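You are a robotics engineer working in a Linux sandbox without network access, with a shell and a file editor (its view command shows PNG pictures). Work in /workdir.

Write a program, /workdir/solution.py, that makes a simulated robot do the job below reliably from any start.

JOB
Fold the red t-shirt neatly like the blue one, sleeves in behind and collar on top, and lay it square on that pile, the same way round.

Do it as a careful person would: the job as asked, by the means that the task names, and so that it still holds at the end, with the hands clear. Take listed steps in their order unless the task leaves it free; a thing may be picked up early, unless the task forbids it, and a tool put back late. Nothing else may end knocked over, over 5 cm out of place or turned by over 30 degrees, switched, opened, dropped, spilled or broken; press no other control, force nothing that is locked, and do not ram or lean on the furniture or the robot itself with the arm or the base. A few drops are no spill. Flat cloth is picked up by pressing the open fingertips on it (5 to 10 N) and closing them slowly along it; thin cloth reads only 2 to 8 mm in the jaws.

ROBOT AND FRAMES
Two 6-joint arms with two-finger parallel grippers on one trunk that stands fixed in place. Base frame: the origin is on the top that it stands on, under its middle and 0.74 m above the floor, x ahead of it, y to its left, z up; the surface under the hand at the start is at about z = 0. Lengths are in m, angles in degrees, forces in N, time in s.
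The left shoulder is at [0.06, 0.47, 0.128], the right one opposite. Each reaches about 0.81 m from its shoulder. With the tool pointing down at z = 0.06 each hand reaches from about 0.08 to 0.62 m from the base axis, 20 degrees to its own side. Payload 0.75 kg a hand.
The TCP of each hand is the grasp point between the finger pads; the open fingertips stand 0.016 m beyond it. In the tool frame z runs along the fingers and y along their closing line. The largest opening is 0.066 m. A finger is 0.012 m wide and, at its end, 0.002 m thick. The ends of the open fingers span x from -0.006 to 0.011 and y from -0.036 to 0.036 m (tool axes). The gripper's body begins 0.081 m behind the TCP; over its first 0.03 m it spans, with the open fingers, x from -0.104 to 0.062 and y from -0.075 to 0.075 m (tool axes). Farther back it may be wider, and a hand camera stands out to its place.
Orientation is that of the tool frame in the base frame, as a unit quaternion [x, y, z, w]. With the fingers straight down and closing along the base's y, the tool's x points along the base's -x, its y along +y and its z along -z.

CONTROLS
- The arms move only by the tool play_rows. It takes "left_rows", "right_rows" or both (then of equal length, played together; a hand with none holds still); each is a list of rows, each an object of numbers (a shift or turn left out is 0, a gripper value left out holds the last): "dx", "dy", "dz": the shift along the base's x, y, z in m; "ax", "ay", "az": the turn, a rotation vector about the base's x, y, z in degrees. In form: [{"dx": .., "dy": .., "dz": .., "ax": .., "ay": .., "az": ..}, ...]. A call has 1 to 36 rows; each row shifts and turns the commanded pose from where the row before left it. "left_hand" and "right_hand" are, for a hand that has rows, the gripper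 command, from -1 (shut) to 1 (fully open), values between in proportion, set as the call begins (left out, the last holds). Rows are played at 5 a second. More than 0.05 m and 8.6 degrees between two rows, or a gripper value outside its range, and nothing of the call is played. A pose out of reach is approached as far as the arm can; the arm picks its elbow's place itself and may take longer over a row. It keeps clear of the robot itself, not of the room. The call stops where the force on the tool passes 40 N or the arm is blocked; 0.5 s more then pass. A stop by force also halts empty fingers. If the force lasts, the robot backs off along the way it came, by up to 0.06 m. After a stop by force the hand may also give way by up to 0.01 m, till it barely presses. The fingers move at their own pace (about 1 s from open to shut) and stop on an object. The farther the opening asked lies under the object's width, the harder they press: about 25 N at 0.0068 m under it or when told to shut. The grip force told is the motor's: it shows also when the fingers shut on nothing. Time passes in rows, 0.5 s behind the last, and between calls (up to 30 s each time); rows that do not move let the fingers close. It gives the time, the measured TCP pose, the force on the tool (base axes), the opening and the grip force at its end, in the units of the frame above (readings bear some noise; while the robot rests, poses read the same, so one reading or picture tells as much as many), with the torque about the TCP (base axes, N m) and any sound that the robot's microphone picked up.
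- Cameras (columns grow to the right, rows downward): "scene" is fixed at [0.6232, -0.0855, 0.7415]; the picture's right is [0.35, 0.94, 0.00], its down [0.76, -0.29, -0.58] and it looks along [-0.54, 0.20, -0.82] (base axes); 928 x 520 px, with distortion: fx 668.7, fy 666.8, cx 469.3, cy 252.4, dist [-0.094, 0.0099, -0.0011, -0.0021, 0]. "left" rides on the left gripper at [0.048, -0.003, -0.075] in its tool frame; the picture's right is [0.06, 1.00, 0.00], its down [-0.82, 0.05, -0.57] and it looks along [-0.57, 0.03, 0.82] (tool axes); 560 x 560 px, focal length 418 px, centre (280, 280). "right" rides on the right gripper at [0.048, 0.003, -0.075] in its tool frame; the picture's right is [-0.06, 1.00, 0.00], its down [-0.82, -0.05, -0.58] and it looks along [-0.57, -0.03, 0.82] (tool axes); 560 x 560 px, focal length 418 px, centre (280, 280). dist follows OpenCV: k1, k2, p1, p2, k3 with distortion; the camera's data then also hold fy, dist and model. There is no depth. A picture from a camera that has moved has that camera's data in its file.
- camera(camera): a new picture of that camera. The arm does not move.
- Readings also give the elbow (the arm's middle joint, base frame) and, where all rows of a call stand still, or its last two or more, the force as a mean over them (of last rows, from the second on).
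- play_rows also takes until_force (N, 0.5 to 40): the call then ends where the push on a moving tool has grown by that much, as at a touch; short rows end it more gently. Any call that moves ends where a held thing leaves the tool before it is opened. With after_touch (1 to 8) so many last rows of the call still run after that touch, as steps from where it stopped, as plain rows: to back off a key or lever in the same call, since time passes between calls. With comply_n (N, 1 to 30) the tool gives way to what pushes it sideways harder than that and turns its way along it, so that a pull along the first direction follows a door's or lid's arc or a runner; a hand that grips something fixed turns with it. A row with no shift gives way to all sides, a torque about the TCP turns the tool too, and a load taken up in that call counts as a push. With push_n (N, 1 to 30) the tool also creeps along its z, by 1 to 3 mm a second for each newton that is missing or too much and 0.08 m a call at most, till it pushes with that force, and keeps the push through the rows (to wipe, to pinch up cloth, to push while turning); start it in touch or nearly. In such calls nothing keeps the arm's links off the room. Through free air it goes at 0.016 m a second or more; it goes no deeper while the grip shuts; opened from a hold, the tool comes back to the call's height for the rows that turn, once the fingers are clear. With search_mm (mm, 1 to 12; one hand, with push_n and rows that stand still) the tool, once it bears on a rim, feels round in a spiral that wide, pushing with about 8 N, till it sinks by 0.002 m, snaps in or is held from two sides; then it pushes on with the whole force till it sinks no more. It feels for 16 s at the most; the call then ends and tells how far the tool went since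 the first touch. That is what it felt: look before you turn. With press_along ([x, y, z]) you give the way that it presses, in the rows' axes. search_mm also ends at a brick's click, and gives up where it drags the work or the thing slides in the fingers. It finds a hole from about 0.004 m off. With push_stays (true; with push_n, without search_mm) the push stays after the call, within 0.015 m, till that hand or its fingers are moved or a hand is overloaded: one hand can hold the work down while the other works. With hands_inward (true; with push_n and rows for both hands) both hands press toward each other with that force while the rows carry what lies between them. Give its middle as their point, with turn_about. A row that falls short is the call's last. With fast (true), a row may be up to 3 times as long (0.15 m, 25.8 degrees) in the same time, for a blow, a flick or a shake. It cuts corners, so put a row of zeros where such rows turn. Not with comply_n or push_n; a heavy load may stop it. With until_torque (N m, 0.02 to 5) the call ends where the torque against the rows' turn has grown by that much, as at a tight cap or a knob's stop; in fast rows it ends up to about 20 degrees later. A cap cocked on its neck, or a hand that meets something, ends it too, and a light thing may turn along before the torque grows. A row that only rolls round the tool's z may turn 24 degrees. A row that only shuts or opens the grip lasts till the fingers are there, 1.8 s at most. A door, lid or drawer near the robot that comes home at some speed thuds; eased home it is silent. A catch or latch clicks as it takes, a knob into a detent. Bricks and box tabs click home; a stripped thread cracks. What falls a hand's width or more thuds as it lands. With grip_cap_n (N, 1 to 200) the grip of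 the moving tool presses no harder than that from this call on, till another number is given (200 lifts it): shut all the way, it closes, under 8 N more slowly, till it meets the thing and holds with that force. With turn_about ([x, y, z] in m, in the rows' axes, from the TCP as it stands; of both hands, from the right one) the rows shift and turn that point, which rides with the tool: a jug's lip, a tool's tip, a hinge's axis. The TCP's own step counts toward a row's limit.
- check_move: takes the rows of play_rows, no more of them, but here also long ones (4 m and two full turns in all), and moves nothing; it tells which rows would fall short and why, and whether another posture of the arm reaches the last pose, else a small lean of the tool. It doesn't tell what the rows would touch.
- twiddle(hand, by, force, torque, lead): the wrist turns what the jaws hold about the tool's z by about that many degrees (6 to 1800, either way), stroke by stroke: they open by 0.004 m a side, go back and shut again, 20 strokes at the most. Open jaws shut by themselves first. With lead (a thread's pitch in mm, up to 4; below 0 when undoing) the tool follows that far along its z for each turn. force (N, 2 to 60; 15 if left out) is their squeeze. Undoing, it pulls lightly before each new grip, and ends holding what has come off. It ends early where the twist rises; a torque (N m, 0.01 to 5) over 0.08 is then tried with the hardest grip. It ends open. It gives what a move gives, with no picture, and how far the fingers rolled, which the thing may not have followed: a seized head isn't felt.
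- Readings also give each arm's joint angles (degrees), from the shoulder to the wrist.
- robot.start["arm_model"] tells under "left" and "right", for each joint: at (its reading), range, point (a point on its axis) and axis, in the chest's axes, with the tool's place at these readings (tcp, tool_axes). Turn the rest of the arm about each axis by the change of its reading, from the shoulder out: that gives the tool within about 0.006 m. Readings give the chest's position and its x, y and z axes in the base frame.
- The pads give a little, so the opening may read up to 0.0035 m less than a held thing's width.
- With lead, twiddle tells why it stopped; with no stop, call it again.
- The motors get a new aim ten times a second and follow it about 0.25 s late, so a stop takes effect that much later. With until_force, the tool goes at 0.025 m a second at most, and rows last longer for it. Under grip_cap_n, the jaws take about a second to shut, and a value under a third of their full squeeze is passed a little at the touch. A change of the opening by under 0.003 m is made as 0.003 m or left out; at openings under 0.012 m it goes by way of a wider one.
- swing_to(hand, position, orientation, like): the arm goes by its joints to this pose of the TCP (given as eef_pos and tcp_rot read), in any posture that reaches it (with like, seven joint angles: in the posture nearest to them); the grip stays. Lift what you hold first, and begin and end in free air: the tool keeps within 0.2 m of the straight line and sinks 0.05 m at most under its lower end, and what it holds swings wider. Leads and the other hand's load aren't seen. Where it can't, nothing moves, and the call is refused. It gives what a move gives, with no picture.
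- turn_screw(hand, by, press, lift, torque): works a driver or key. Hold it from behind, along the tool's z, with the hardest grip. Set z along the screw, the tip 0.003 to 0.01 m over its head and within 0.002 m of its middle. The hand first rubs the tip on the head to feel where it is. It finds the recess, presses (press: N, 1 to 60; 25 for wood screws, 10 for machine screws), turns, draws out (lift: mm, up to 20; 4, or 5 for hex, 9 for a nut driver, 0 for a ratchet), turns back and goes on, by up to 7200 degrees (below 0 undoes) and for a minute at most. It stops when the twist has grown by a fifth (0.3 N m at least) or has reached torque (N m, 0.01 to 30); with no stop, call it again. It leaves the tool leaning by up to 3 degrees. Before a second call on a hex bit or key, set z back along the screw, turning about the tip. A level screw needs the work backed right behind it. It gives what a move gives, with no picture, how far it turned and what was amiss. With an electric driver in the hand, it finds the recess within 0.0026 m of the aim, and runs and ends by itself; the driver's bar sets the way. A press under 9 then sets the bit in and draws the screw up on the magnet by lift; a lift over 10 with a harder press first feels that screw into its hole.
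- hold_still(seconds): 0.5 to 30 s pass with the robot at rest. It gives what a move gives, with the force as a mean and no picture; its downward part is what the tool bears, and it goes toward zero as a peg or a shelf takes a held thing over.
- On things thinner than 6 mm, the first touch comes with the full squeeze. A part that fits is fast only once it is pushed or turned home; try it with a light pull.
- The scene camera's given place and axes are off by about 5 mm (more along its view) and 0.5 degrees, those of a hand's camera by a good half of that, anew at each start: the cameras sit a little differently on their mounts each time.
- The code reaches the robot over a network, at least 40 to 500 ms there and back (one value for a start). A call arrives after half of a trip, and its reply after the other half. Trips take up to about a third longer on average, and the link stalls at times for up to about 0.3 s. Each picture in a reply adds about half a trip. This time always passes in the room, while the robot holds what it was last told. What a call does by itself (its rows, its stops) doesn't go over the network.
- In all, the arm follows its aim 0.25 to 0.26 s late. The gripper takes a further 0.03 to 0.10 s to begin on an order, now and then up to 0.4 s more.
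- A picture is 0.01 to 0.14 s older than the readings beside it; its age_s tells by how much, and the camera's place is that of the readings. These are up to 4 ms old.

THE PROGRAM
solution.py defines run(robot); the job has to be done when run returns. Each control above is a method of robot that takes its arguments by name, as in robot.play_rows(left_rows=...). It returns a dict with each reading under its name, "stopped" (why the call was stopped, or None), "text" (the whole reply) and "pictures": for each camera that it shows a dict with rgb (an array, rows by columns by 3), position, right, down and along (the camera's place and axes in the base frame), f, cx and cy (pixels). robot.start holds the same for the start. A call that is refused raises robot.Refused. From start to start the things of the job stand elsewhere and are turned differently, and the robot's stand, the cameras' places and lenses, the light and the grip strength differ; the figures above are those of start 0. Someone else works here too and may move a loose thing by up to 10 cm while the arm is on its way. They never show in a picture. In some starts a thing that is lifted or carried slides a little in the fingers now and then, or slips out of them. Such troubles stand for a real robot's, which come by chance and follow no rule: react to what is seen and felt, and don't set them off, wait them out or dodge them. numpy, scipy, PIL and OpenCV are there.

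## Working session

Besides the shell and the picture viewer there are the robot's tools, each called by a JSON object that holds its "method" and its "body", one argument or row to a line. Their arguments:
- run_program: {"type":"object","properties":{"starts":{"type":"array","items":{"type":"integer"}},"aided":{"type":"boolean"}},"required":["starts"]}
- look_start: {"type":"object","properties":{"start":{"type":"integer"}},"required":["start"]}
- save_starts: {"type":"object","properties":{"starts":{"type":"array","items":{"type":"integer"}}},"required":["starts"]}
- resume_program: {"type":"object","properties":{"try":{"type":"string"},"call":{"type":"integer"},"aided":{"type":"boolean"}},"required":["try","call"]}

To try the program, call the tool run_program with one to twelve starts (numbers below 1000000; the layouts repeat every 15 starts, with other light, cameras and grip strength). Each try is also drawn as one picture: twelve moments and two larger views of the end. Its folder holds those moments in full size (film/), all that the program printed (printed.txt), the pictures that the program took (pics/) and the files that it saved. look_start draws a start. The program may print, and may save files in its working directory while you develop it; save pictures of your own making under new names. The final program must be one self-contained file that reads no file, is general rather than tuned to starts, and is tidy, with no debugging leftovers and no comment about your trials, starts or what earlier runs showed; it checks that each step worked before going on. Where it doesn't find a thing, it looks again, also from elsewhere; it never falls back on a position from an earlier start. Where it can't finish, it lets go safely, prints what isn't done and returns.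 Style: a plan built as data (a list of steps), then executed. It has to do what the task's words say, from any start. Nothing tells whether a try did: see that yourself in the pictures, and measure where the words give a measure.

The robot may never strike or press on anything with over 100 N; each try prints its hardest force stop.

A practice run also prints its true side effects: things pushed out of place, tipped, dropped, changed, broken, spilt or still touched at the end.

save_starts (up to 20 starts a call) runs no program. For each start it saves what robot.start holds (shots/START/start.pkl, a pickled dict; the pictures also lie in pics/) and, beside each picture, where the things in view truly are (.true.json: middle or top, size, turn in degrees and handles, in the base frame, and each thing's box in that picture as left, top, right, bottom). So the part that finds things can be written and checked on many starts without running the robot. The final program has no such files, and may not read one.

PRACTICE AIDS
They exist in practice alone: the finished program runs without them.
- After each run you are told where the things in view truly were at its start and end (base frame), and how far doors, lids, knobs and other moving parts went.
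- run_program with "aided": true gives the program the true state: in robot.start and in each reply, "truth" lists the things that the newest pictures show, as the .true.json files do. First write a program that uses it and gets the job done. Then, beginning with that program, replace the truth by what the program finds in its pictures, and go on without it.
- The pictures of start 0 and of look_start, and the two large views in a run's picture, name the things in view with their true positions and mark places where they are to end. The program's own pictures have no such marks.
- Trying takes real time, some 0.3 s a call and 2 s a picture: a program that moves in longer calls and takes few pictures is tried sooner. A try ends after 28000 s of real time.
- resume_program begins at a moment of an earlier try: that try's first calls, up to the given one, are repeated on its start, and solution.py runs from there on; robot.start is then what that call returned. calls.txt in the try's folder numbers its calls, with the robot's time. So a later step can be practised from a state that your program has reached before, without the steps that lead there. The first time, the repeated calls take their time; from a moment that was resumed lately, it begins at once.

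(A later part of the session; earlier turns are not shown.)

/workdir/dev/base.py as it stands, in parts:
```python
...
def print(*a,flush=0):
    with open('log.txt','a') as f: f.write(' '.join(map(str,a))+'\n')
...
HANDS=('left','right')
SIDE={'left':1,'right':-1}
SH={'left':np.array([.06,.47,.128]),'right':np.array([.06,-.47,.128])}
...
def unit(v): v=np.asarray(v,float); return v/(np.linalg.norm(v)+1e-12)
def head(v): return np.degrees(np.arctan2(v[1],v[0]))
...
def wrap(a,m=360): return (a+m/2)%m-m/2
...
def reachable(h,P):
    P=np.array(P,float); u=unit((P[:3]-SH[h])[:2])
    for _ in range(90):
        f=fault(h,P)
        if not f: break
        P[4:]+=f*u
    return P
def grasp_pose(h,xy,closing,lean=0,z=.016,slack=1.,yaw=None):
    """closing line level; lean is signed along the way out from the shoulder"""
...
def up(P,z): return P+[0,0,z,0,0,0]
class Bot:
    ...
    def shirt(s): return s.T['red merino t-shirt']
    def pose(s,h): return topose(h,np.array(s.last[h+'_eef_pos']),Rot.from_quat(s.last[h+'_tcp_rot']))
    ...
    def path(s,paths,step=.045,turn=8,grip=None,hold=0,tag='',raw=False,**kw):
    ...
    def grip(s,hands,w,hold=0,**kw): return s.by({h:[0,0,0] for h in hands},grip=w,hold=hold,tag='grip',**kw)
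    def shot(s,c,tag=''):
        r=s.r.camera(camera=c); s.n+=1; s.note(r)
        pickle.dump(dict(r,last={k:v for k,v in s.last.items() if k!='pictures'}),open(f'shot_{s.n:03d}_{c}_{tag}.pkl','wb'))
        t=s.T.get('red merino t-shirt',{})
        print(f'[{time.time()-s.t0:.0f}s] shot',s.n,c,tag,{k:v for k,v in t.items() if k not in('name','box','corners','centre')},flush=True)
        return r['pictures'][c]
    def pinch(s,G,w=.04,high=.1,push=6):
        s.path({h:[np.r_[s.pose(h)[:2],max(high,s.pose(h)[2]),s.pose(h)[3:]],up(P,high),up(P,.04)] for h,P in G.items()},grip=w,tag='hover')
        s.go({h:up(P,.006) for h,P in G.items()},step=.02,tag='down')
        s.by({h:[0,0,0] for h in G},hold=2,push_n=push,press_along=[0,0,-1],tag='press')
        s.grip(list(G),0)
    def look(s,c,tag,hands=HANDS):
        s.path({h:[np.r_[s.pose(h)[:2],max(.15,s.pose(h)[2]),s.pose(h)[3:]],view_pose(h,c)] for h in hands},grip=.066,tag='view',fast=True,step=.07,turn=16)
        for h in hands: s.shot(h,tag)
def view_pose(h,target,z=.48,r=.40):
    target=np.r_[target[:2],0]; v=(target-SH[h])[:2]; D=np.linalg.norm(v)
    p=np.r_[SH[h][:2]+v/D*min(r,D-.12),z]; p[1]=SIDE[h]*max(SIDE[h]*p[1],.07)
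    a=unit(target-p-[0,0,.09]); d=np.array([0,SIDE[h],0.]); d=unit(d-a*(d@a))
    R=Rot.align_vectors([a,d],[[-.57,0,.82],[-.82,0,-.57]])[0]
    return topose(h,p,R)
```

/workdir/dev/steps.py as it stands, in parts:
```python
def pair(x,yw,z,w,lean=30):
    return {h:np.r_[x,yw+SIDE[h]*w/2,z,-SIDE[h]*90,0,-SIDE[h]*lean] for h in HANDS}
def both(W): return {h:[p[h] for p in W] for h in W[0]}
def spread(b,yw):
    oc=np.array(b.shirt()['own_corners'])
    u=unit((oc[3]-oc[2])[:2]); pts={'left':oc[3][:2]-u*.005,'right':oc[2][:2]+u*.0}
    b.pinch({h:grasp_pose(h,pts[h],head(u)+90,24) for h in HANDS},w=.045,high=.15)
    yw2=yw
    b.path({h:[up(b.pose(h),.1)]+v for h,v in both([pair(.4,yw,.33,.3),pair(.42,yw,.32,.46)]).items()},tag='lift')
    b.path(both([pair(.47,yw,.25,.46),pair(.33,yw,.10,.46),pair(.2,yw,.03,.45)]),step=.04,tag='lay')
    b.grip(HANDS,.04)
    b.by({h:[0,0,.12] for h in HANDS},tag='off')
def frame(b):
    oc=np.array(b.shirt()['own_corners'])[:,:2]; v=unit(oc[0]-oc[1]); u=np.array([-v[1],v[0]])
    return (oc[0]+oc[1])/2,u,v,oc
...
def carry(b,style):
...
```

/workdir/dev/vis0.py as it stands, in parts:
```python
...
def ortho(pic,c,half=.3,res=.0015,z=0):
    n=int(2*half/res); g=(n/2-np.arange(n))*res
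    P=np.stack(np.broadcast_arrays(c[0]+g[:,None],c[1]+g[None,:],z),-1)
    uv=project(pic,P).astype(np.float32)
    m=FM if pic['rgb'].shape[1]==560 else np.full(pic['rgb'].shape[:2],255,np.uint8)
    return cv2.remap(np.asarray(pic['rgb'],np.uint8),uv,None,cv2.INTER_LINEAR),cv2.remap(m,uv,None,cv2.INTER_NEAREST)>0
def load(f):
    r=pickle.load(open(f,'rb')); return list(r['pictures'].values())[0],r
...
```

View /workdir/pics/m1.png

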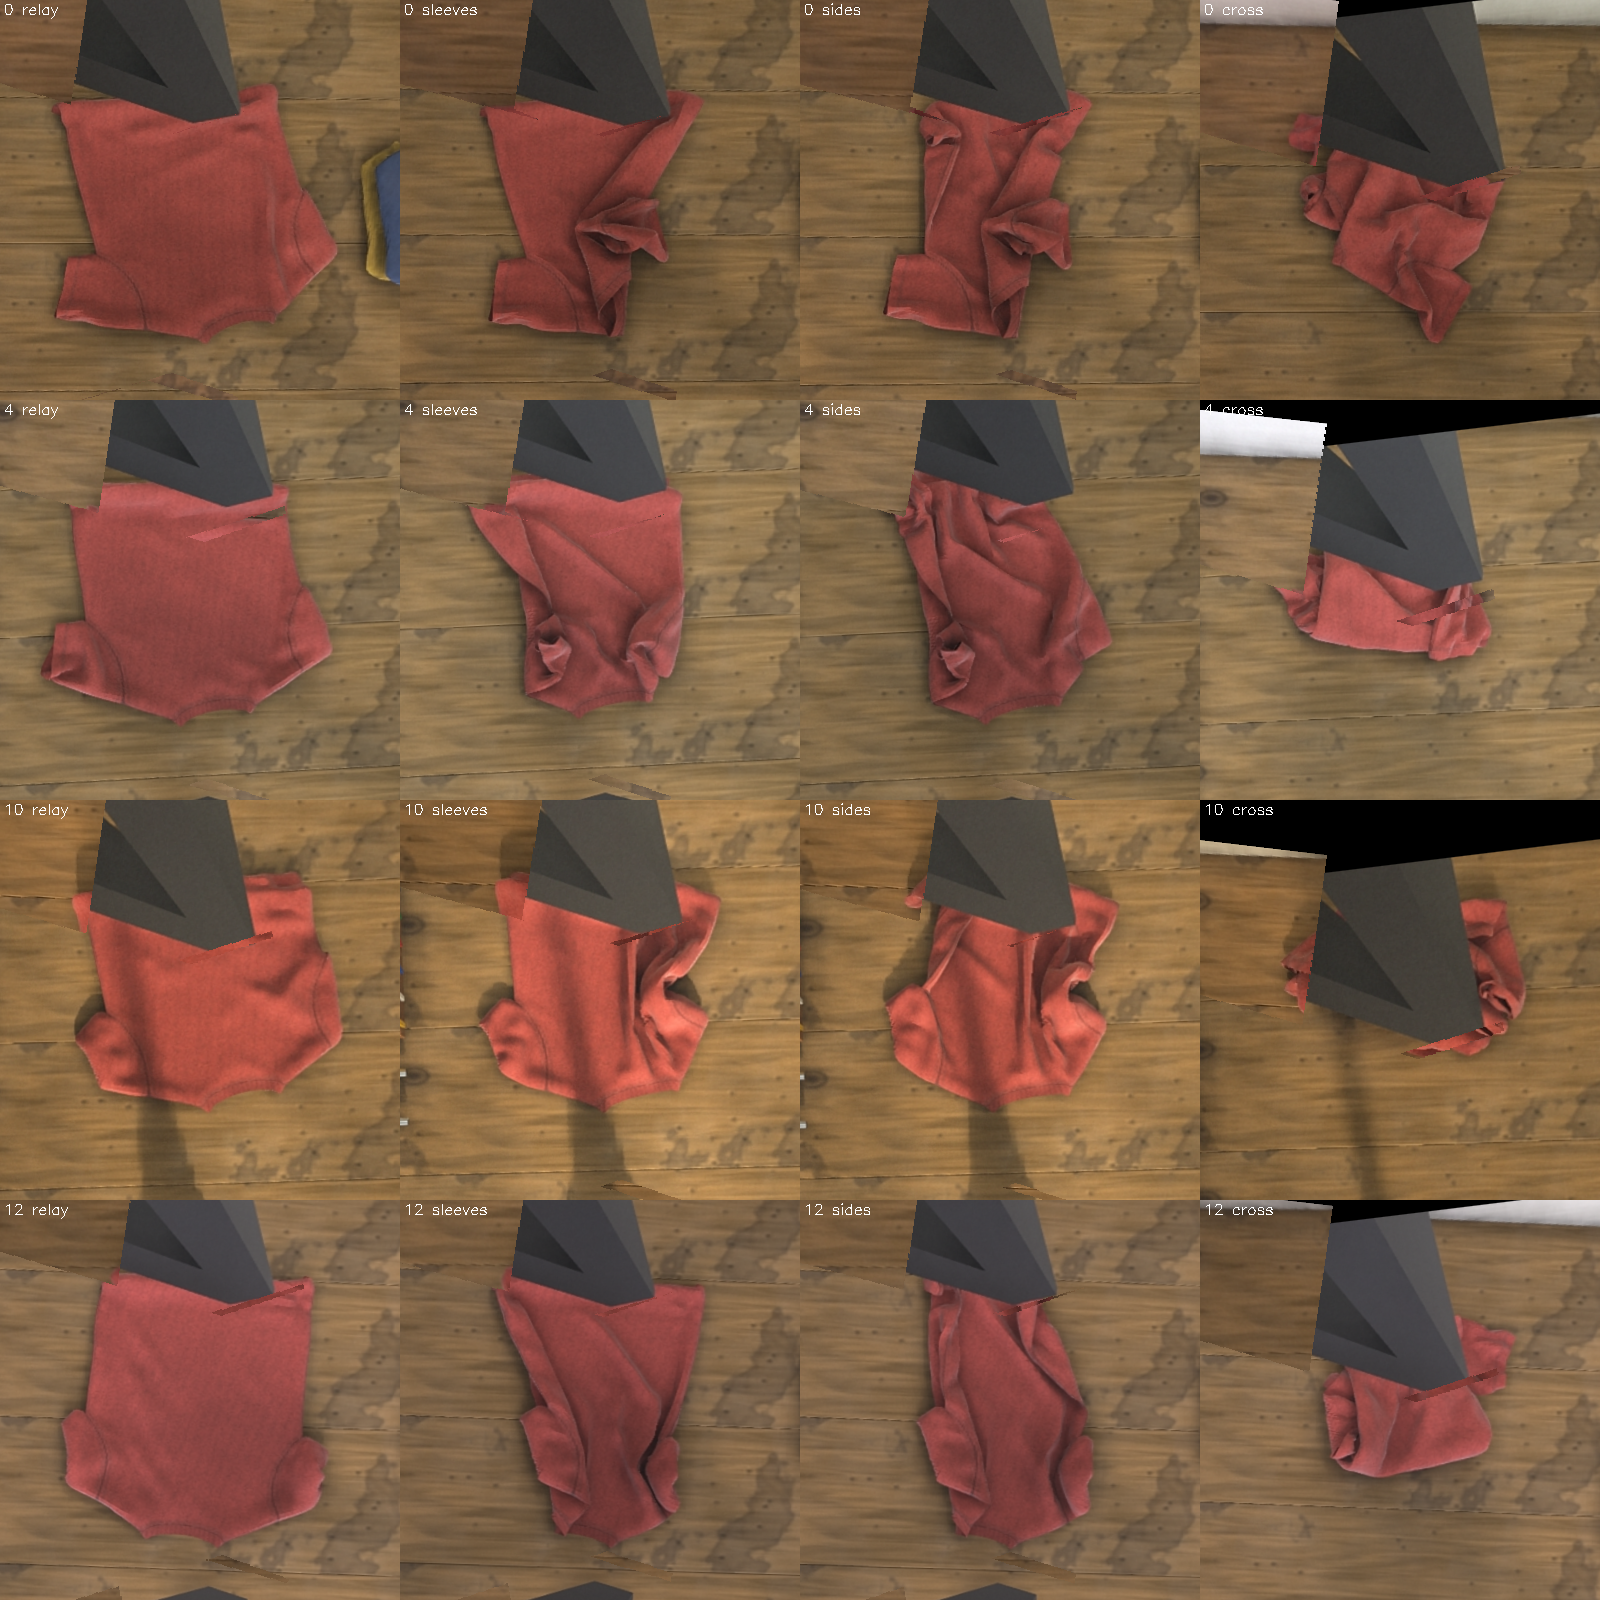

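View /workdir/pics/m.png

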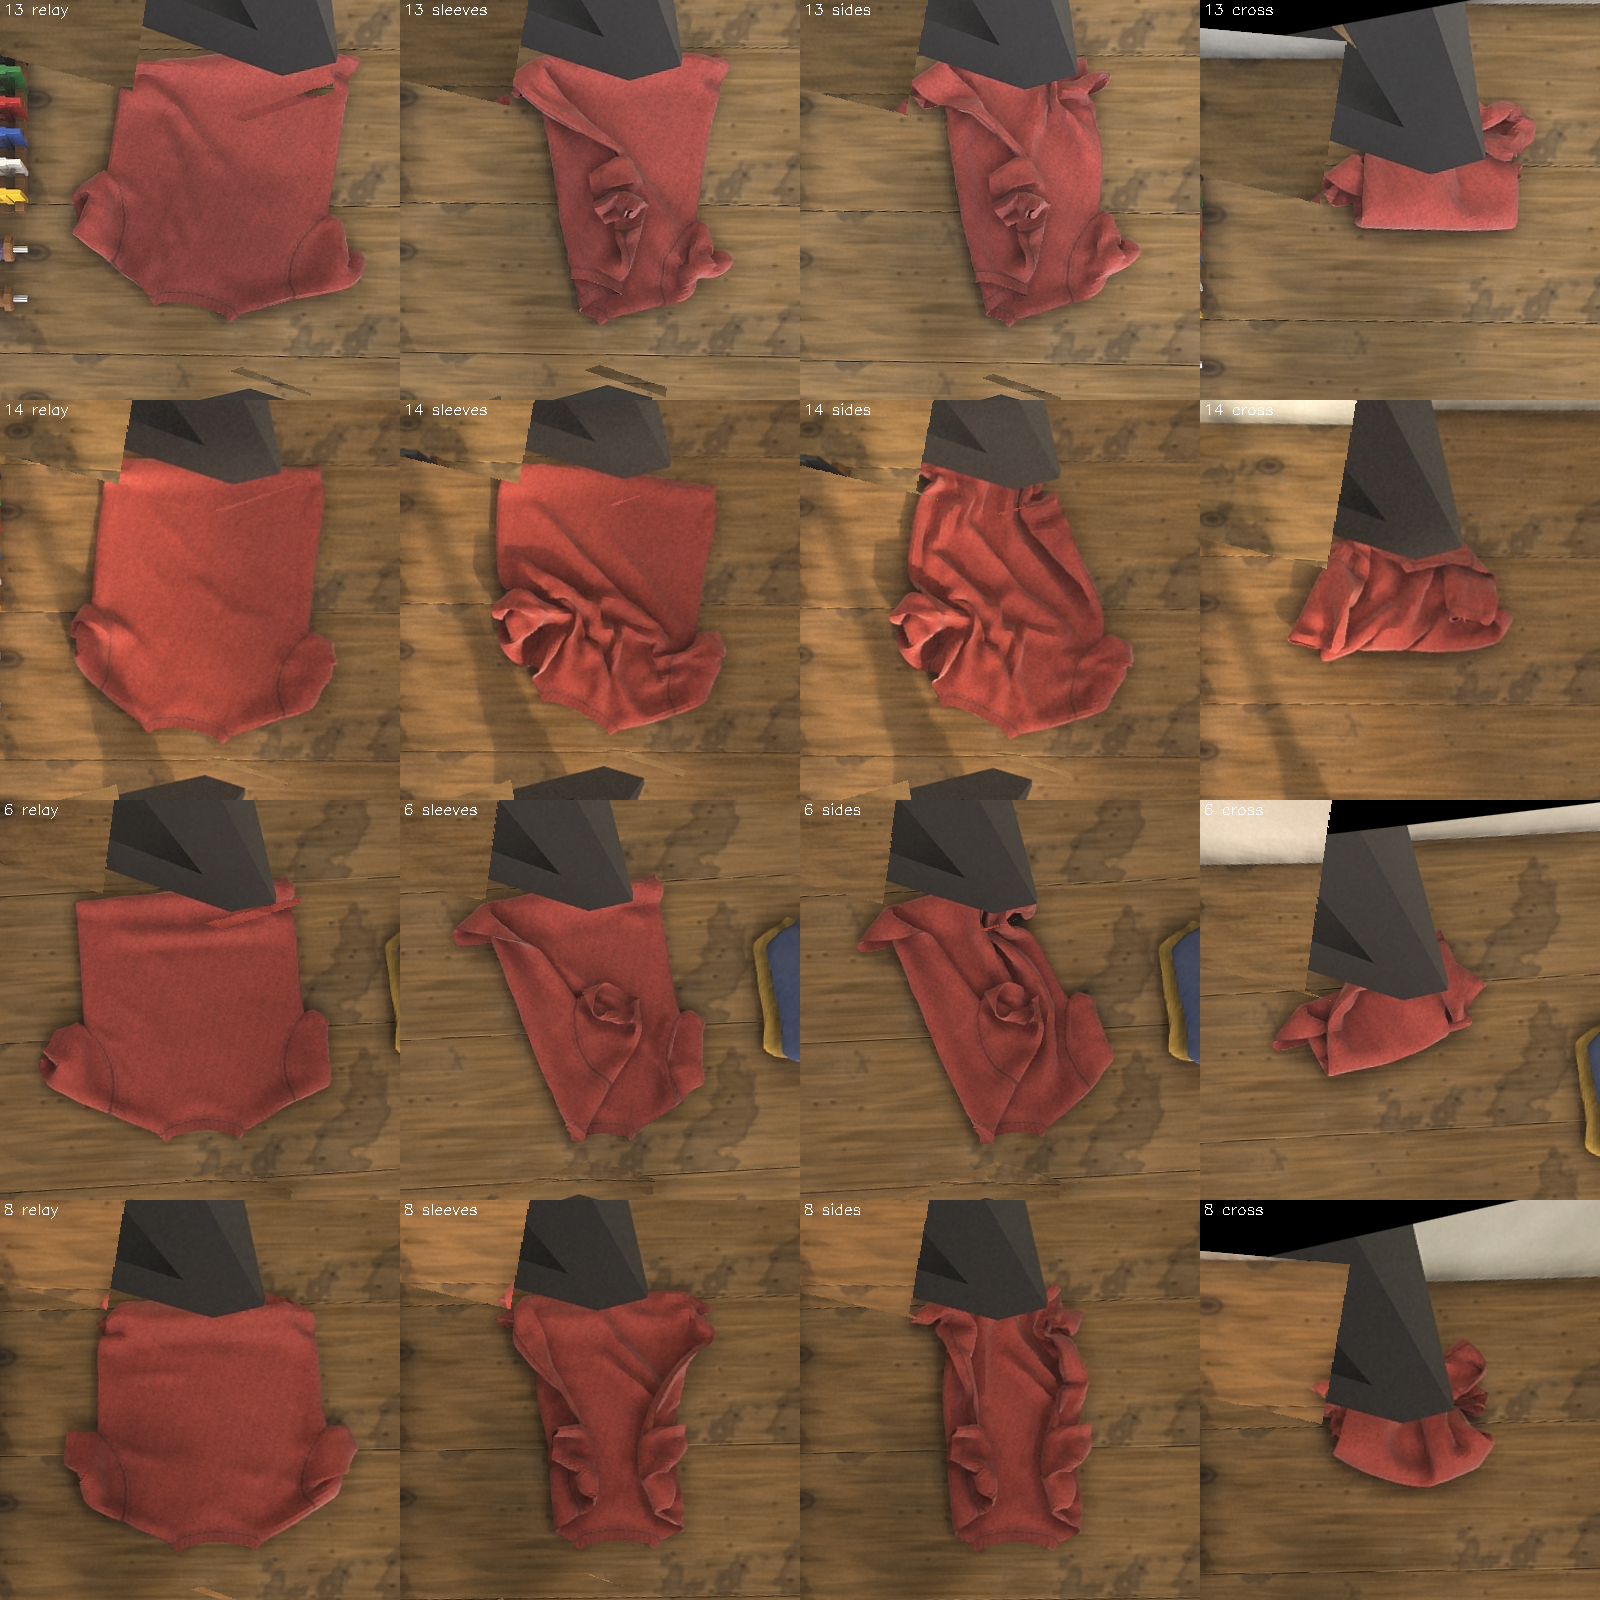

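```bash
cd /workdir && for s in 0 4 10 12 13 14 6 8; do echo == $s; grep -E "shot.*right (spread|relay|sleeves|sides)|hang" runs/004_start$s/log.txt | sed -e "s/'own_corners'://; s/'lies_open'://; s/shot [0-9]* //; s/0\././g; s/, /,/g"; done; grep -h -o "row [0-9]*: [a-z0-9 ']*" runs/004*/log.txt | sed 's/row [0-9]*//' | sort | uniq -c; python3 - <<'EOF'
import sys; sys.path.insert(0,'dev')
from vis0 import *
ims=[]
for s in (4,10,13,8):
    pic,r=load(glob.glob(f'runs/004_start{s}/shot_*hang.pkl')[0]); ims.append(cv2.resize(pic['rgb'],(800,448)))
cv2.imwrite('pics/m.png',np.vstack([np.hstack(ims[:2]),np.hstack(ims[2:])])[...,::-1])
EOF
```

```text
== 0
[149s] right spread {'top_z': .028, [[.411,.153,.009],[.371,-.112,.001],[.199,-.243,.004],[.172,.186,.015]], .63,'neck': [.261,-.023,.006]}
[224s] scene hang {'top_z': .419, [[.231,.127,.396],[.221,-.128,.374],[.261,-.166,.172],[.222,.126,.141]], .2,'neck': [.191,-.094,.105]}
[286s] right relay {'top_z': .026, [[.528,.132,.002],[.518,-.138,.007],[.341,-.197,.01],[.254,.118,.003]], .82,'neck': [.24,-.12,.002]}
[559s] right sleeves {'top_z': .051, [[.511,.148,.002],[.501,-.117,.001],[.312,-.097,.013],[.236,.126,.007]], .57,'neck': [.255,-.011,.03]}
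[818s] right sides {'top_z': .045, [[.464,.078,.029],[.507,-.109,.005],[.305,-.1,.008],[.247,.131,.007]], .52,'neck': [.256,-.004,.03]}
== 4
[101s] right spread {'top_z': .035, [[.4,.142,.002],[.374,-.135,.002],[.197,-.227,.014],[.191,.218,.005]], .63,'neck': [.261,-.004,.006]}
[157s] scene hang {'top_z': .423, [[.216,.139,.388],[.235,-.137,.383],[.237,-.15,.174],[.212,.168,.169]], .19,'neck': [.197,-.039,.111]}
[218s] right relay {'top_z': .033, [[.531,.144,.002],[.537,-.131,.001],[.316,-.154,.002],[.3,.18,.015]], .79,'neck': [.237,-.044,.002]}
[446s] right sleeves {'top_z': .047, [[.529,.143,.002],[.534,-.135,.002],[.307,-.088,.013],[.313,.042,.037]], .59,'neck': [.236,-.049,.002]}
[689s] right sides {'top_z': .046, [[.521,.126,.002],[.543,-.075,.011],[.327,-.125,.001],[.314,.045,.037]], .58,'neck': [.239,-.051,.002]}
== 10
[133s] right spread {'top_z': .029, [[.406,.154,.002],[.35,-.099,.006],[.21,-.217,.012],[.191,.225,.012]], .59,'neck': [.283,.007,.006]}
[200s] scene hang {'top_z': .419, [[.219,.125,.392],[.22,-.129,.381],[.224,-.176,.216],[.198,.109,.169]], .22,'neck': [.192,-.074,.147]}
[301s] right relay {'top_z': .034, [[.531,.123,.009],[.505,-.134,.005],[.381,-.134,.001],[.32,.093,.009]], .72,'neck': [.272,-.08,.002]}
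[592s] right sleeves {'top_z': .047, [[.538,.137,.007],[.463,-.101,.007],[.369,-.051,.009],[.323,.137,.006]], .62,'neck': [.251,-.034,.002]}
[815s] right sides {'top_z': .044, [[.521,.126,.006],[.466,-.101,.011],[.369,-.053,.008],[.344,.132,.006]], .58,'neck': [.252,-.023,.002]}
== 12
[117s] right spread {'top_z': .028, [[.41,.156,.002],[.404,-.117,.002],[.188,-.18,.013],[.194,.25,.012]], .68,'neck': [.26,.033,.006]}
[173s] scene hang {'top_z': .413, [[.219,.138,.388],[.223,-.132,.396],[.221,-.155,.107],[.202,.178,.153]], .15,'neck': [.183,.033,.067]}
[236s] right relay {'top_z': .034, [[.525,.139,.004],[.55,-.138,.006],[.299,-.157,.001],[.301,.131,.007]], .86,'neck': [.197,.016,.002]}
[490s] right sleeves {'top_z': .038, [[.524,.138,.003],[.537,-.141,.007],[.293,-.097,.001],[.311,.037,.011]], .61,'neck': [.195,.01,.002]}
[695s] right sides {'top_z': .043, [[.508,.079,.029],[.515,-.049,.036],[.298,-.113,.001],[.312,.041,.011]], .55,'neck': [.196,.012,.002]}
== 13
[145s] right spread {'top_z': .026, [[.373,.084,.002],[.409,-.193,.002],[.192,-.258,.012],[.199,.179,.005]], .65,'neck': [.262,-.042,.006]}
[271s] scene hang {'top_z': .414, [[.222,.081,.384],[.235,-.19,.385],[.224,-.186,.119],[.189,.15,.191]], .19,'neck': [.187,.012,.098]}
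[351s] right relay {'top_z': .035, [[.504,.078,.011],[.533,-.182,.001],[.275,-.207,.013],[.313,.149,.008]], .8,'neck': [.218,.007,.002]}
[594s] right sleeves {'top_z': .05, [[.486,.066,.016],[.53,-.186,.001],[.271,-.205,.019],[.33,-.045,.022]], .56,'neck': [.218,-.027,.014]}
[841s] right sides {'top_z': .05, [[.489,.053,.008],[.51,-.169,.02],[.296,-.222,.014],[.338,-.052,.022]], .53,'neck': [.225,-.04,.015]}
== 14
[133s] right spread {'top_z': .025, [[.398,.087,.002],[.426,-.187,.004],[.198,-.268,.007],[.193,.172,.012]], .68,'neck': [.257,-.052,.006]}
[222s] scene hang {'top_z': .425, [[.224,.079,.376],[.226,-.185,.405],[.199,-.241,.127],[.23,.079,.14]], .19,'neck': [.19,-.048,.07]}
[286s] right relay {'top_z': .033, [[.535,.087,.002],[.543,-.187,.002],[.279,-.176,.001],[.322,.085,.003]], .87,'neck': [.192,-.021,.002]}
[505s] right sleeves {'top_z': .043, [[.52,.081,.002],[.506,-.196,.002],[.276,-.18,.002],[.349,.066,.003]], .74,'neck': [.204,-.024,.002]}
[681s] right sides {'top_z': .041, [[.533,.065,.011],[.497,-.114,.016],[.275,-.186,.001],[.349,.066,.003]], .67,'neck': [.204,-.025,.002]}
== 6
[136s] right spread {'top_z': .026, [[.395,.22,.002],[.395,-.051,.002],[.197,-.136,.014],[.198,.308,.005]], .66,'neck': [.266,.087,.006]}
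[231s] scene hang {'top_z': .417, [[.231,.211,.343],[.217,-.054,.391],[.224,-.084,.148],[.229,.252,.158]], .18,'neck': [.206,.068,.088]}
[292s] right relay {'top_z': .028, [[.48,.214,.002],[.532,-.066,.003],[.295,-.059,.001],[.312,.285,.006]], .82,'neck': [.218,.071,.002]}
[529s] right sleeves {'top_z': .036, [[.474,.211,.002],[.533,-.066,.005],[.294,-.071,.001],[.37,-.017,.025]], .6,'neck': [.209,.037,.002]}
[721s] right sides {'top_z': .039, [[.468,.214,.003],[.506,-.023,.006],[.317,-.074,.001],[.377,-.01,.022]], .55,'neck': [.214,.032,.002]}
== 8
[138s] right spread {'top_z': .032, [[.394,.053,.012],[.395,-.226,.007],[.21,-.307,.005],[.19,.131,.012]], .62,'neck': [.284,-.087,.006]}
[235s] scene hang {'top_z': .419, [[.231,.036,.393],[.222,-.238,.401],[.238,-.259,.173],[.258,.034,.17]], .22,'neck': [.176,-.104,.106]}
[292s] right relay {'top_z': .032, [[.527,.039,.003],[.531,-.242,.011],[.349,-.248,.008],[.337,.045,.008]], .8,'neck': [.23,-.112,.002]}
[528s] right sleeves {'top_z': .039, [[.525,.038,.004],[.527,-.249,.006],[.343,-.158,.016],[.338,-.065,.009]], .54,'neck': [.225,-.116,.002]}
[705s] right sides {'top_z': .042, [[.52,.017,.007],[.546,-.176,.018],[.347,-.166,.016],[.34,-.064,.009]], .5,'neck': [.225,-.115,.002]}
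```

View /workdir/pics/m.png

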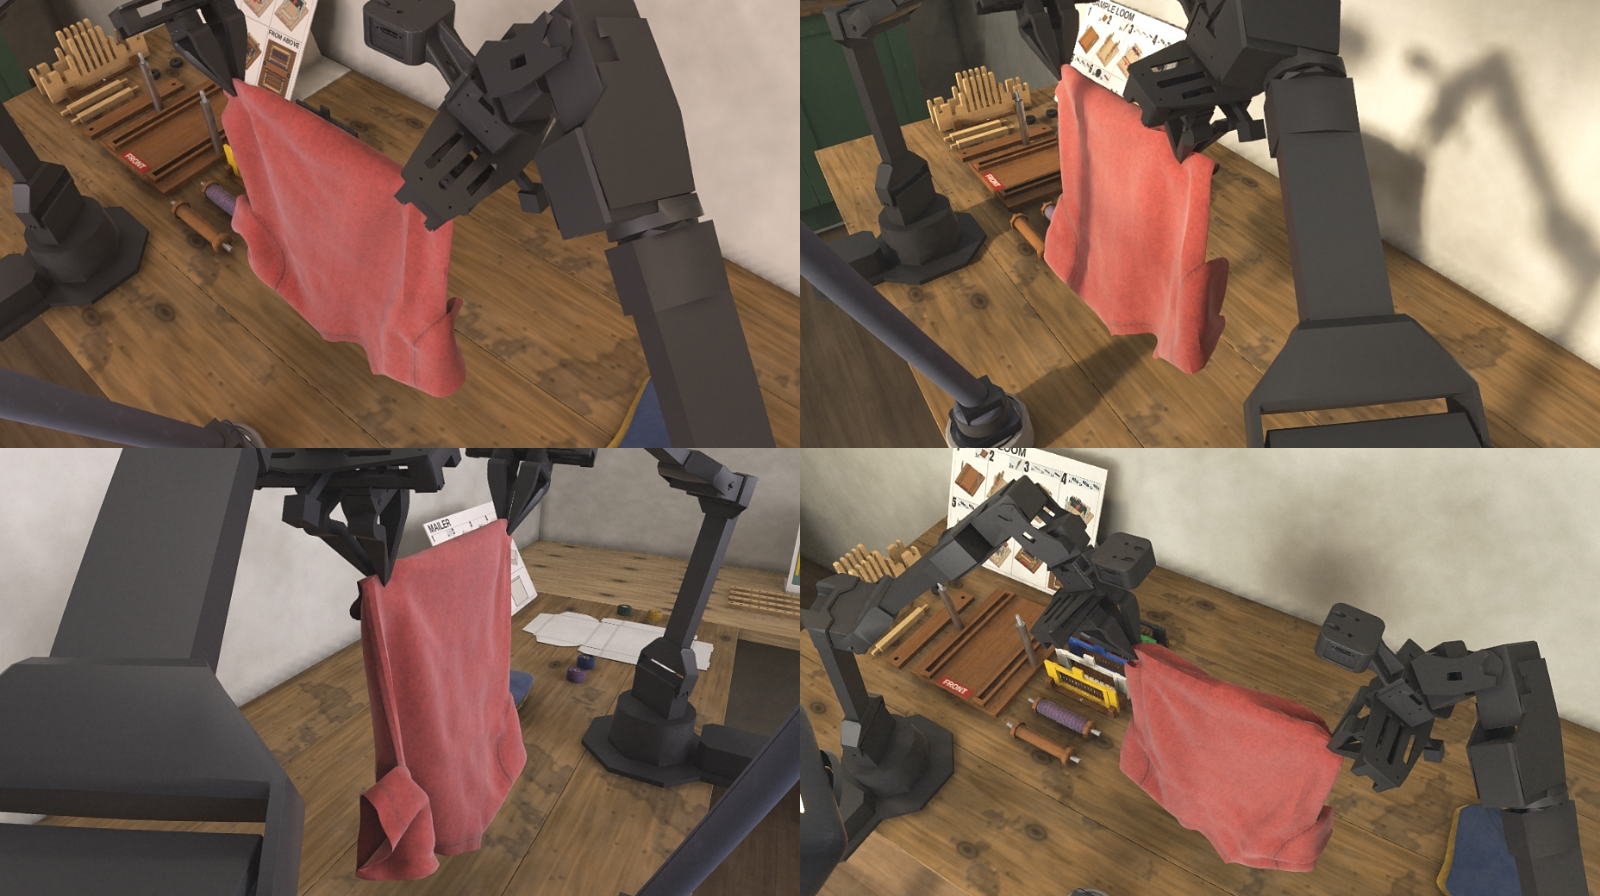

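```bash
cd /workdir && python3 - <<'EOF'
import sys; sys.path.insert(0,'dev')
from vis0 import *
rows=[]
for tag in ('spread','relay'):
  ims=[]
  for s in (0,10,12):
    pic,r=load(glob.glob(f'runs/004_start{s}/shot_*right_{tag}.pkl')[0]); T=[t for t in r['truth'] if 'merino' in t['name']][0]; c=T['centre']
    im,ok=ortho(pic,c,.25,.00088)
    g=im[...,0].astype(np.float32); g=np.clip(128+ (cv2.GaussianBlur(g,(0,0),1)/cv2.GaussianBlur(g,(0,0),15)-1)*600,0,255).astype(np.uint8); im=cv2.cvtColor(g,cv2.COLOR_GRAY2RGB)
    for p in T['own_corners']+[T['neck']]:
        cv2.circle(im,(int(284-(p[1]-c[1])/.00088),int(284-(p[0]-c[0])/.00088)),4,(255,0,0),-1)
    ims.append(im)
  rows.append(np.hstack(ims))
cv2.imwrite('pics/m.png',np.vstack(rows)[...,::-1])
EOF
sed -n 5,45p runs/004_start10/log.txt | grep -v -E "shot|view" | cut -c1-130
```

```text
[8s t=11.3] hover l [0.351 0.08  0.061] err [-6.  7.  5.] [ 0. -2.  2.] F [1.0, -0.9, 2.0] w 0.0451  
[8s t=11.3] hover r [ 0.463 -0.1    0.063] err [-5.  1.  7.] [ 0. -0. -2.] F [0.6, 0.5, 1.8] w 0.0451  
[12s t=12.5] down l [0.357 0.072 0.024] err [ 0. -0.  3.] [-0. -1.  0.] F [0.7, -0.6, 1.3] w 0.0451  
[12s t=12.5] down r [ 0.467 -0.099  0.022] err [-1.  1. -0.] [0. 0. 0.] F [0.8, 0.9, 1.6] w 0.0451  
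[19s t=13.8] press l [0.357 0.073 0.022] err [ 0.  0. -3.] [-0.  0. -0.] F [-5.2, 6.5, 16.0] w 0.0448  
[19s t=13.8] press r [ 0.468 -0.098  0.016] err [ 0.  0. -6.] [ 0. -0.  0.] F [-1.1, -0.1, 4.8] w 0.0445  
[54s t=19.4] grip l [0.356 0.068 0.022] err [-2. -5.  0.] [-1.  1. -1.] F [-0.5, 1.3, 9.4] w 0.0029  
[54s t=19.4] grip r [ 0.47  -0.1    0.016] err [ 3. -1.  0.] [-0.  0.  0.] F [-2.1, -1.6, 4.6] w 0.0022  
[89s t=22.5] lift l [0.425 0.226 0.304] err [  5.   0. -16.] [ 1. -1.  1.] F [6.3, -3.6, 3.4] w 0.0026  
[89s t=22.5] lift r [ 0.426 -0.235  0.31 ] err [  6.  -1. -10.] [-0. -1. -1.] F [5.5, 2.6, 2.9] w 0.0019  
[113s t=25.5] lay l [0.195 0.223 0.039] err [-5.  2.  9.] [-1.  1. -0.] F [3.0, -3.0, -1.5] w 0.0026  
[113s t=25.5] lay r [ 0.196 -0.231  0.041] err [-4. -2. 11.] [0. 1. 0.] F [2.8, 1.6, -2.0] w 0.0019  
[126s t=27.2] grip l [0.194 0.224 0.038] err [-2.  1. -1.] [-0. -0.  0.] F [0.5, -2.1, -1.1] w 0.0397  
[126s t=27.2] grip r [ 0.196 -0.232  0.041] err [ 0. -1. -0.] [0. 0. 0.] F [0.3, 0.3, 0.3] w 0.04  
[128s t=28.4] off l [0.192 0.226 0.152] err [-1.  1. -6.] [ 0. -1.  0.] F [0.9, -0.1, -3.2] w 0.0397  
[128s t=28.4] off r [ 0.192 -0.228  0.154] err [-4.  4. -7.] [-0. -0. -0.] F [1.4, -0.2, -2.3] w 0.04  
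[140s t=39.7] hover l [0.389 0.147 0.06 ] err [-2.  5.  4.] [ 0. -1.  2.] F [0.3, -0.2, 1.3] w 0.0397  
[140s t=39.7] hover r [ 0.343 -0.088  0.057] err [ 1. -6.  1.] [-0. -1. -1.] F [1.6, -0.3, 1.6] w 0.04  
[144s t=40.7] down l [0.391 0.143 0.022] err [-0.  1. -0.] [-0.  0.  0.] F [0.0, -0.7, 2.1] w 0.0397  
[144s t=40.7] down r [ 0.344 -0.082  0.025] err [ 2. -0.  3.] [ 0.  0. -0.] F [-0.8, 0.2, 3.9] w 0.04  
[152s t=42.0] press l [0.391 0.142 0.016] err [ 1. -2. -6.] [-0.  0. -1.] F [0.5, -0.7, 6.2] w 0.0397  
[152s t=42.0] press r [ 0.344 -0.081  0.024] err [ 1.  1. -1.] [0. 0. 0.] F [-0.5, -0.6, 7.2] w 0.04  
[163s t=43.4] grip l [0.391 0.141 0.015] err [ 0. -1. -0.] [ 0. -0. -0.] F [0.2, 0.6, 8.4] w 0.0035  
[163s t=43.4] grip r [ 0.344 -0.079  0.024] err [-0.  2.  0.] [ 0. -0.  1.] F [0.5, 0.2, 7.3] w 0.0061  
[196s t=46.5] lift l [0.219 0.112 0.413] err [-1.  2. -7.] [-1. -1.  1.] F [-1.8, 3.8, -5.2] w 0.0035  
[196s t=46.5] lift r [ 0.22  -0.119  0.412] err [ 0. -1. -9.] [-0. -1. -1.] F [-1.5, -3.7, -5.1] w 0.0058  
[244s t=49.4] lay l [0.527 0.116 0.021] err [-3.  5. -4.] [-0. -0. -0.] F [-6.5, 4.7, 0.9] w 0.0035  
[244s t=49.4] lay r [ 0.521 -0.12   0.025] err [-9. -1. -0.] [ 0. -1.  1.] F [-6.7, -3.7, 2.3] w 0.0061  
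[286s t=55.1] grip l [0.528 0.116 0.02 ] err [ 1. -0. -1.] [ 0. -0.  0.] F [-1.7, 0.6, 1.3] w 0.0304  
[286s t=55.1] grip r [ 0.522 -0.12   0.023] err [ 1. -1. -2.] [ 0. -0. -0.] F [-5.3, -3.3, 0.2] w 0.0298  
[293s t=56.2] off l [0.529 0.142 0.066] err [  1.  -4. -14.] [ 1. -1.  0.] F [5.6, -3.1, -1.9] w 0.0304  
[293s t=56.2] off r [ 0.524 -0.148  0.066] err [  2.   2. -17.] [-0. -1. -0.] F [5.4, 2.9, -2.1] w 0.0301  
```

View /workdir/pics/m.png

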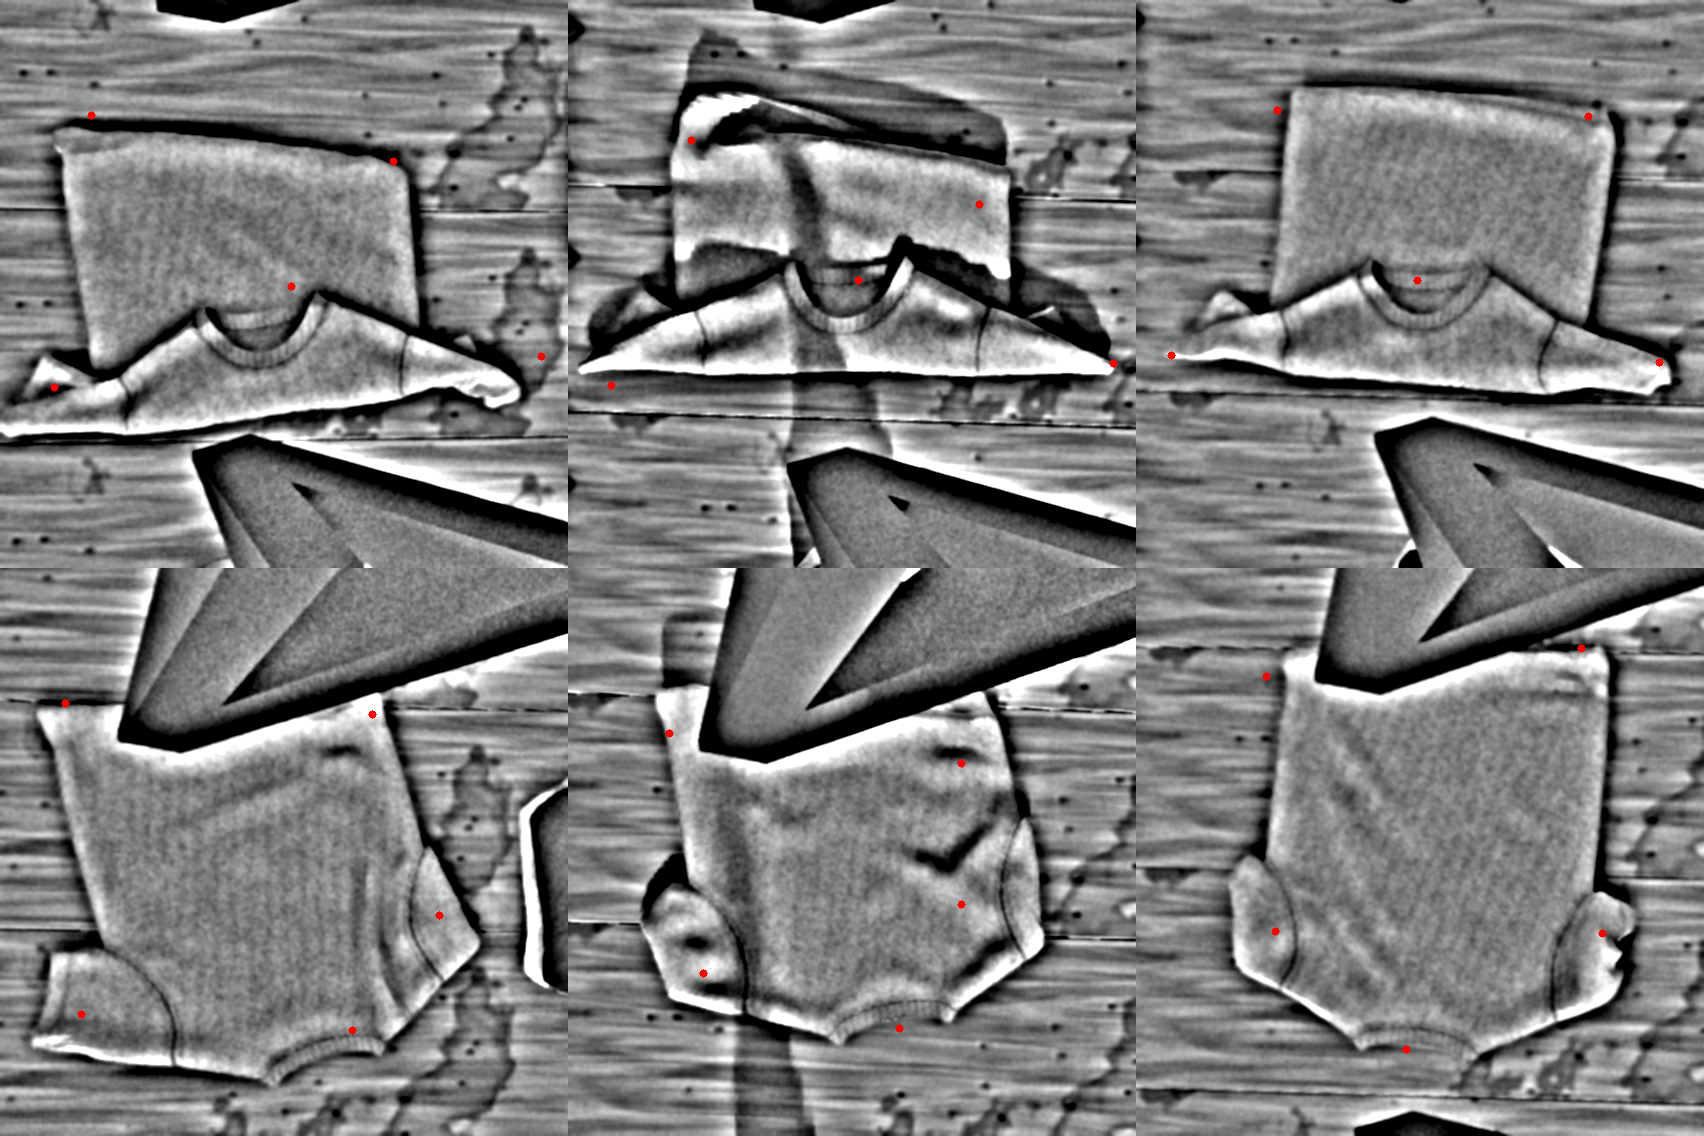

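```bash
cd /workdir
python3 - <<'EOF'
s=open('dev/base.py').read()
s=s.replace("[[-.57,0,.82],[-.82,0,-.57]]","[[-.74,0,.672],[-.672,0,-.74]]")
open('dev/base.py','w').write(s)
s=open('dev/steps.py').read()
s=s.replace("""pair(.4,yw,.33,.3),pair(.42,yw,.32,.46)]).items()},tag='lift')""","""pair(.45,yw,.33,.3),pair(.5,yw,.32,.465)]).items()},tag='lift',hold=2)""")
s=s.replace("pair(.47,yw,.25,.46),pair(.33,yw,.10,.46),pair(.2,yw,.03,.45)","pair(.48,yw,.28,.465),pair(.28,yw,.08,.46),pair(.21,yw,.03,.45)")
s+='''
def turn(v,a): return Rot.from_euler('z',a,degrees=True).apply(np.r_[v[:2],0])[:2]
class Line:
    """two pinches; d0 is the drag way that keeps the top face up"""
    def __init__(s,b,pts,d0,spin=0,w=.036,lean=0,stretch=0,push=6):
        s.b=b; s.c=(pts['left']+pts['right'])/2; s.e=unit(pts['left']-pts['right']); s.W=np.linalg.norm(pts['left']-pts['right'])+stretch
        s.G={}
        for h in HANDS:
            P=grasp_pose(h,pts[h],head(s.e)+90,lean,slack=.3)
            az=head(P[:2]-SH[h][:2]); y=az-spin/2
            P[3]=y+wrap(P[3]-y,180); s.G[h]=P
        s.w=w; s.push=push
    def take(s): s.b.pinch(s.G,w=s.w,push=s.push); return s
    def at(s,c,z,spin=0,tilt=(0,0),inward=10):
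        e=turn(s.e,spin)
        return {h:np.r_[np.array(c)+SIDE[h]*e*s.W/2,z,s.G[h][3]+spin,-SIDE[h]*e*inward+tilt] for h in HANDS}
    def run(s,W,**kw): s.b.path(both(W),**kw)
    def release(s,d,w=.02):
        b=s.b; b.grip(HANDS,w)
        b.path({h:[b.pose(h)+np.r_[d*.03,.015,0,0,0],b.pose(h)+np.r_[d*.04,.08,0,0,0]] for h in HANDS},tag='off')
X=np.array([1.,0]);Y=np.array([0,1.])
def relay2(b,yw):
    o,u,v,oc=frame(b); W=np.linalg.norm(oc[0]-oc[1])-.03
    l=Line(b,{h:o+SIDE[h]*v*W/2+u*.014 for h in HANDS},-u,w=.036,lean=15,stretch=-.005).take()
    l.run([l.at(l.c-X*.03,.08),l.at([.36,yw],.27),l.at([.45,yw],.40,90-head(l.e)),l.at([.54,yw],.40,90-head(l.e))],tag='lift',hold=2)
    sp=90-head(l.e)
    l.run([l.at([.51,yw],.36,sp),l.at([.21,yw],.07,sp,X*20),l.at([.15,yw],.025,sp,X*30)],step=.04,tag='lay')
    l.release(-X)
def frame2(b):
    oc=np.array(b.shirt()['own_corners'])[:,:2]; o=(oc[0]+oc[1])/2; n=np.array(b.shirt()['neck'][:2]); u=unit(n-o)
    return o,u,turn(u,90),np.linalg.norm(n-o)
def side1(b,yw,tilt):
    o,u,v,L=frame2(b); print('L',L); s=-1 if o[1]>0.02 else 1
    A=o+s*v*.088+u*.018; B=o+s*v*.088+u*(L-.034)
    far='left' if B[1]>0 else 'right'
    pts={h:B if h==far else A for h in HANDS}; sp=90-head(pts['left']-pts['right']); sp=wrap(sp)
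    l=Line(b,pts,s*v,sp,stretch=.004).take(); d=turn(s*v,sp); d=X*np.sign(d[0])
    yc=yw*.6; end=np.array([.34,yc])+d*.13; st=end-d*.33
    l.run([l.at(l.c-s*v*.02,.08),l.at((l.c+[.33,0])/2,.3),l.at([.33,yc/2],.38,sp*.3),l.at([.33,yc],.38,sp*.65),l.at((st+[.33,yc])/2,.38,sp),l.at(st,.37,sp)],tag='lift',hold=2)
    b.shot('scene','hang1')
    l.run([l.at(st+d*.02,.33,sp),l.at(end-d*.06,.07,sp,-d*tilt),l.at(end,.024,sp,-d*tilt)],step=.035,tag='lay')
    l.release(d)
    return end,d,turn(u,sp),l.W
def side2(b,end,d,u,W,tilt,drag):
    n=np.array(b.shirt()['neck'][:2]); print('neck off',(end-n)@d)
    R=.172; c=end-d*R; W-=.004
    l=Line(b,{h:c+SIDE[h]*Y*W/2 for h in HANDS},-d,stretch=.004,lean=10).take()
    arc=lambda a,t=0,x=0,r=R: l.at(end-d*(r*np.cos(np.radians(a))+x),.022+r*np.sin(np.radians(a)),0,d*t)
    l.run([arc(20,0,0,R-.01),arc(40,0,0,R-.008),arc(60,0,0,R-.005),arc(80)],tag='lift',hold=1,step=.035)
    b.shot('scene','hang2')
    l.run([arc(60,tilt*.5),arc(40,tilt),arc(20,tilt,drag*.3),arc(1,tilt,drag)],tag='lay',step=.03)
    l.release(-d)
    return end-d*(R/2+drag)
def crosscarry(b,xm,u,L,w):
    h='right'; n=np.array(b.shirt()['neck'][:2]); p=np.array([xm,n[1]-u[1]*.19]); sp=wrap(0-head(u))
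    G=grasp_pose(h,p,90,0,z=.02,slack=.3); G[3]=30-sp/2+wrap(G[3]-30+sp/2,180)
    b.pinch({h:G},w=w,push=8); pile=np.array(b.T['folded blue t-shirt']['centre'])
    at=lambda x,z,t:np.r_[pile[0]+x,pile[1],z,G[3]+sp,t,0]
    b.path({h:[up(G,.26)]},step=.03,tag='lift'); b.shot('scene','hang3'); b.shot('left','hang3')
    b.path({h:[at(.13,.28,0)]},step=.04,tag='carry',hold=2); b.shot('left','hang4')
    b.path({h:[at(.10,.24,0),at(-.04,.11,35),at(-.092,.062,50)]},step=.025,tag='lay')
    b.grip([h],.025); b.path({h:[b.pose(h)+[-.04,0,.015,0,0,0],b.pose(h)+[-.04,0,.1,0,0,0]]},tag='off')
    b.look(pile,'end',['right']); b.shot('scene','end')
def cross2(b,xm,u,yw):
    n=np.array(b.shirt()['neck'][:2]); p=np.array([xm,n[1]-u[1]*.19]); sp=wrap(0-head(u))
    far='left' if sp>0 else 'right'
    l=Line(b,{h:p+X*.066*(1 if h==far else -1) for h in HANDS},-u,sp,w=.05,push=8)
    for h in HANDS:
        l.G[h][4:]=X*(-12 if h==far else 24); l.G[h][3]=0; l.G[h]=reachable(h,l.G[h]); l.G[h][2]=.02
    l.take()
    l.run([l.at(l.c,.24,inward=20),l.at([.35,yw/2],.25,sp/2,inward=25),l.at([.5,yw],.24,sp,inward=25)],tag='lift',hold=2,step=.035); b.shot('scene','hang3')
    l.run([l.at([.48,yw],.2,sp,inward=25),l.at([.34,yw],.07,sp,X*30,inward=25),l.at([.29,yw],.028,sp,X*40,inward=25)],tag='lay',step=.03)
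    l.release(-X,.025)
'''
open('dev/steps.py','w').write(s)
EOF
cat dev/base.py dev/steps.py > solution.py; cat >> solution.py <<'EOF'
def run(robot):
    b=Bot(robot)
    x0=round(b.shirt()['centre'][0]*1000)
    var={375:0,413:1,402:2,321:3,369:4,296:5,381:6,427:7}[x0]
    b.look(b.shirt()['centre'],'heap')
    yp=b.T['folded blue t-shirt']['centre'][1]; yw=np.clip(0,yp+.34,yp+.45)
    c=[.33,yw]
    spread(b,yw); b.look(c,'spread')
    relay2(b,yw); b.look(c,'relay')
    tilt=[45,45,15,15][var%4]
    end,d,u,W=side1(b,yw,tilt); b.look(c,'side1')
    m=side2(b,end,d,u,W,tilt,[.005,.04][var%2]); b.look(c,'side2')
    if var in (0,1,2,4,5,7): crosscarry(b,m[0],u,.35,.066 if var%2 else .05)
    else:
        cross2(b,m[0],u,yw); b.look(c,'cross'); carry(b,var%2)
EOF
```

```text
(no output)
```

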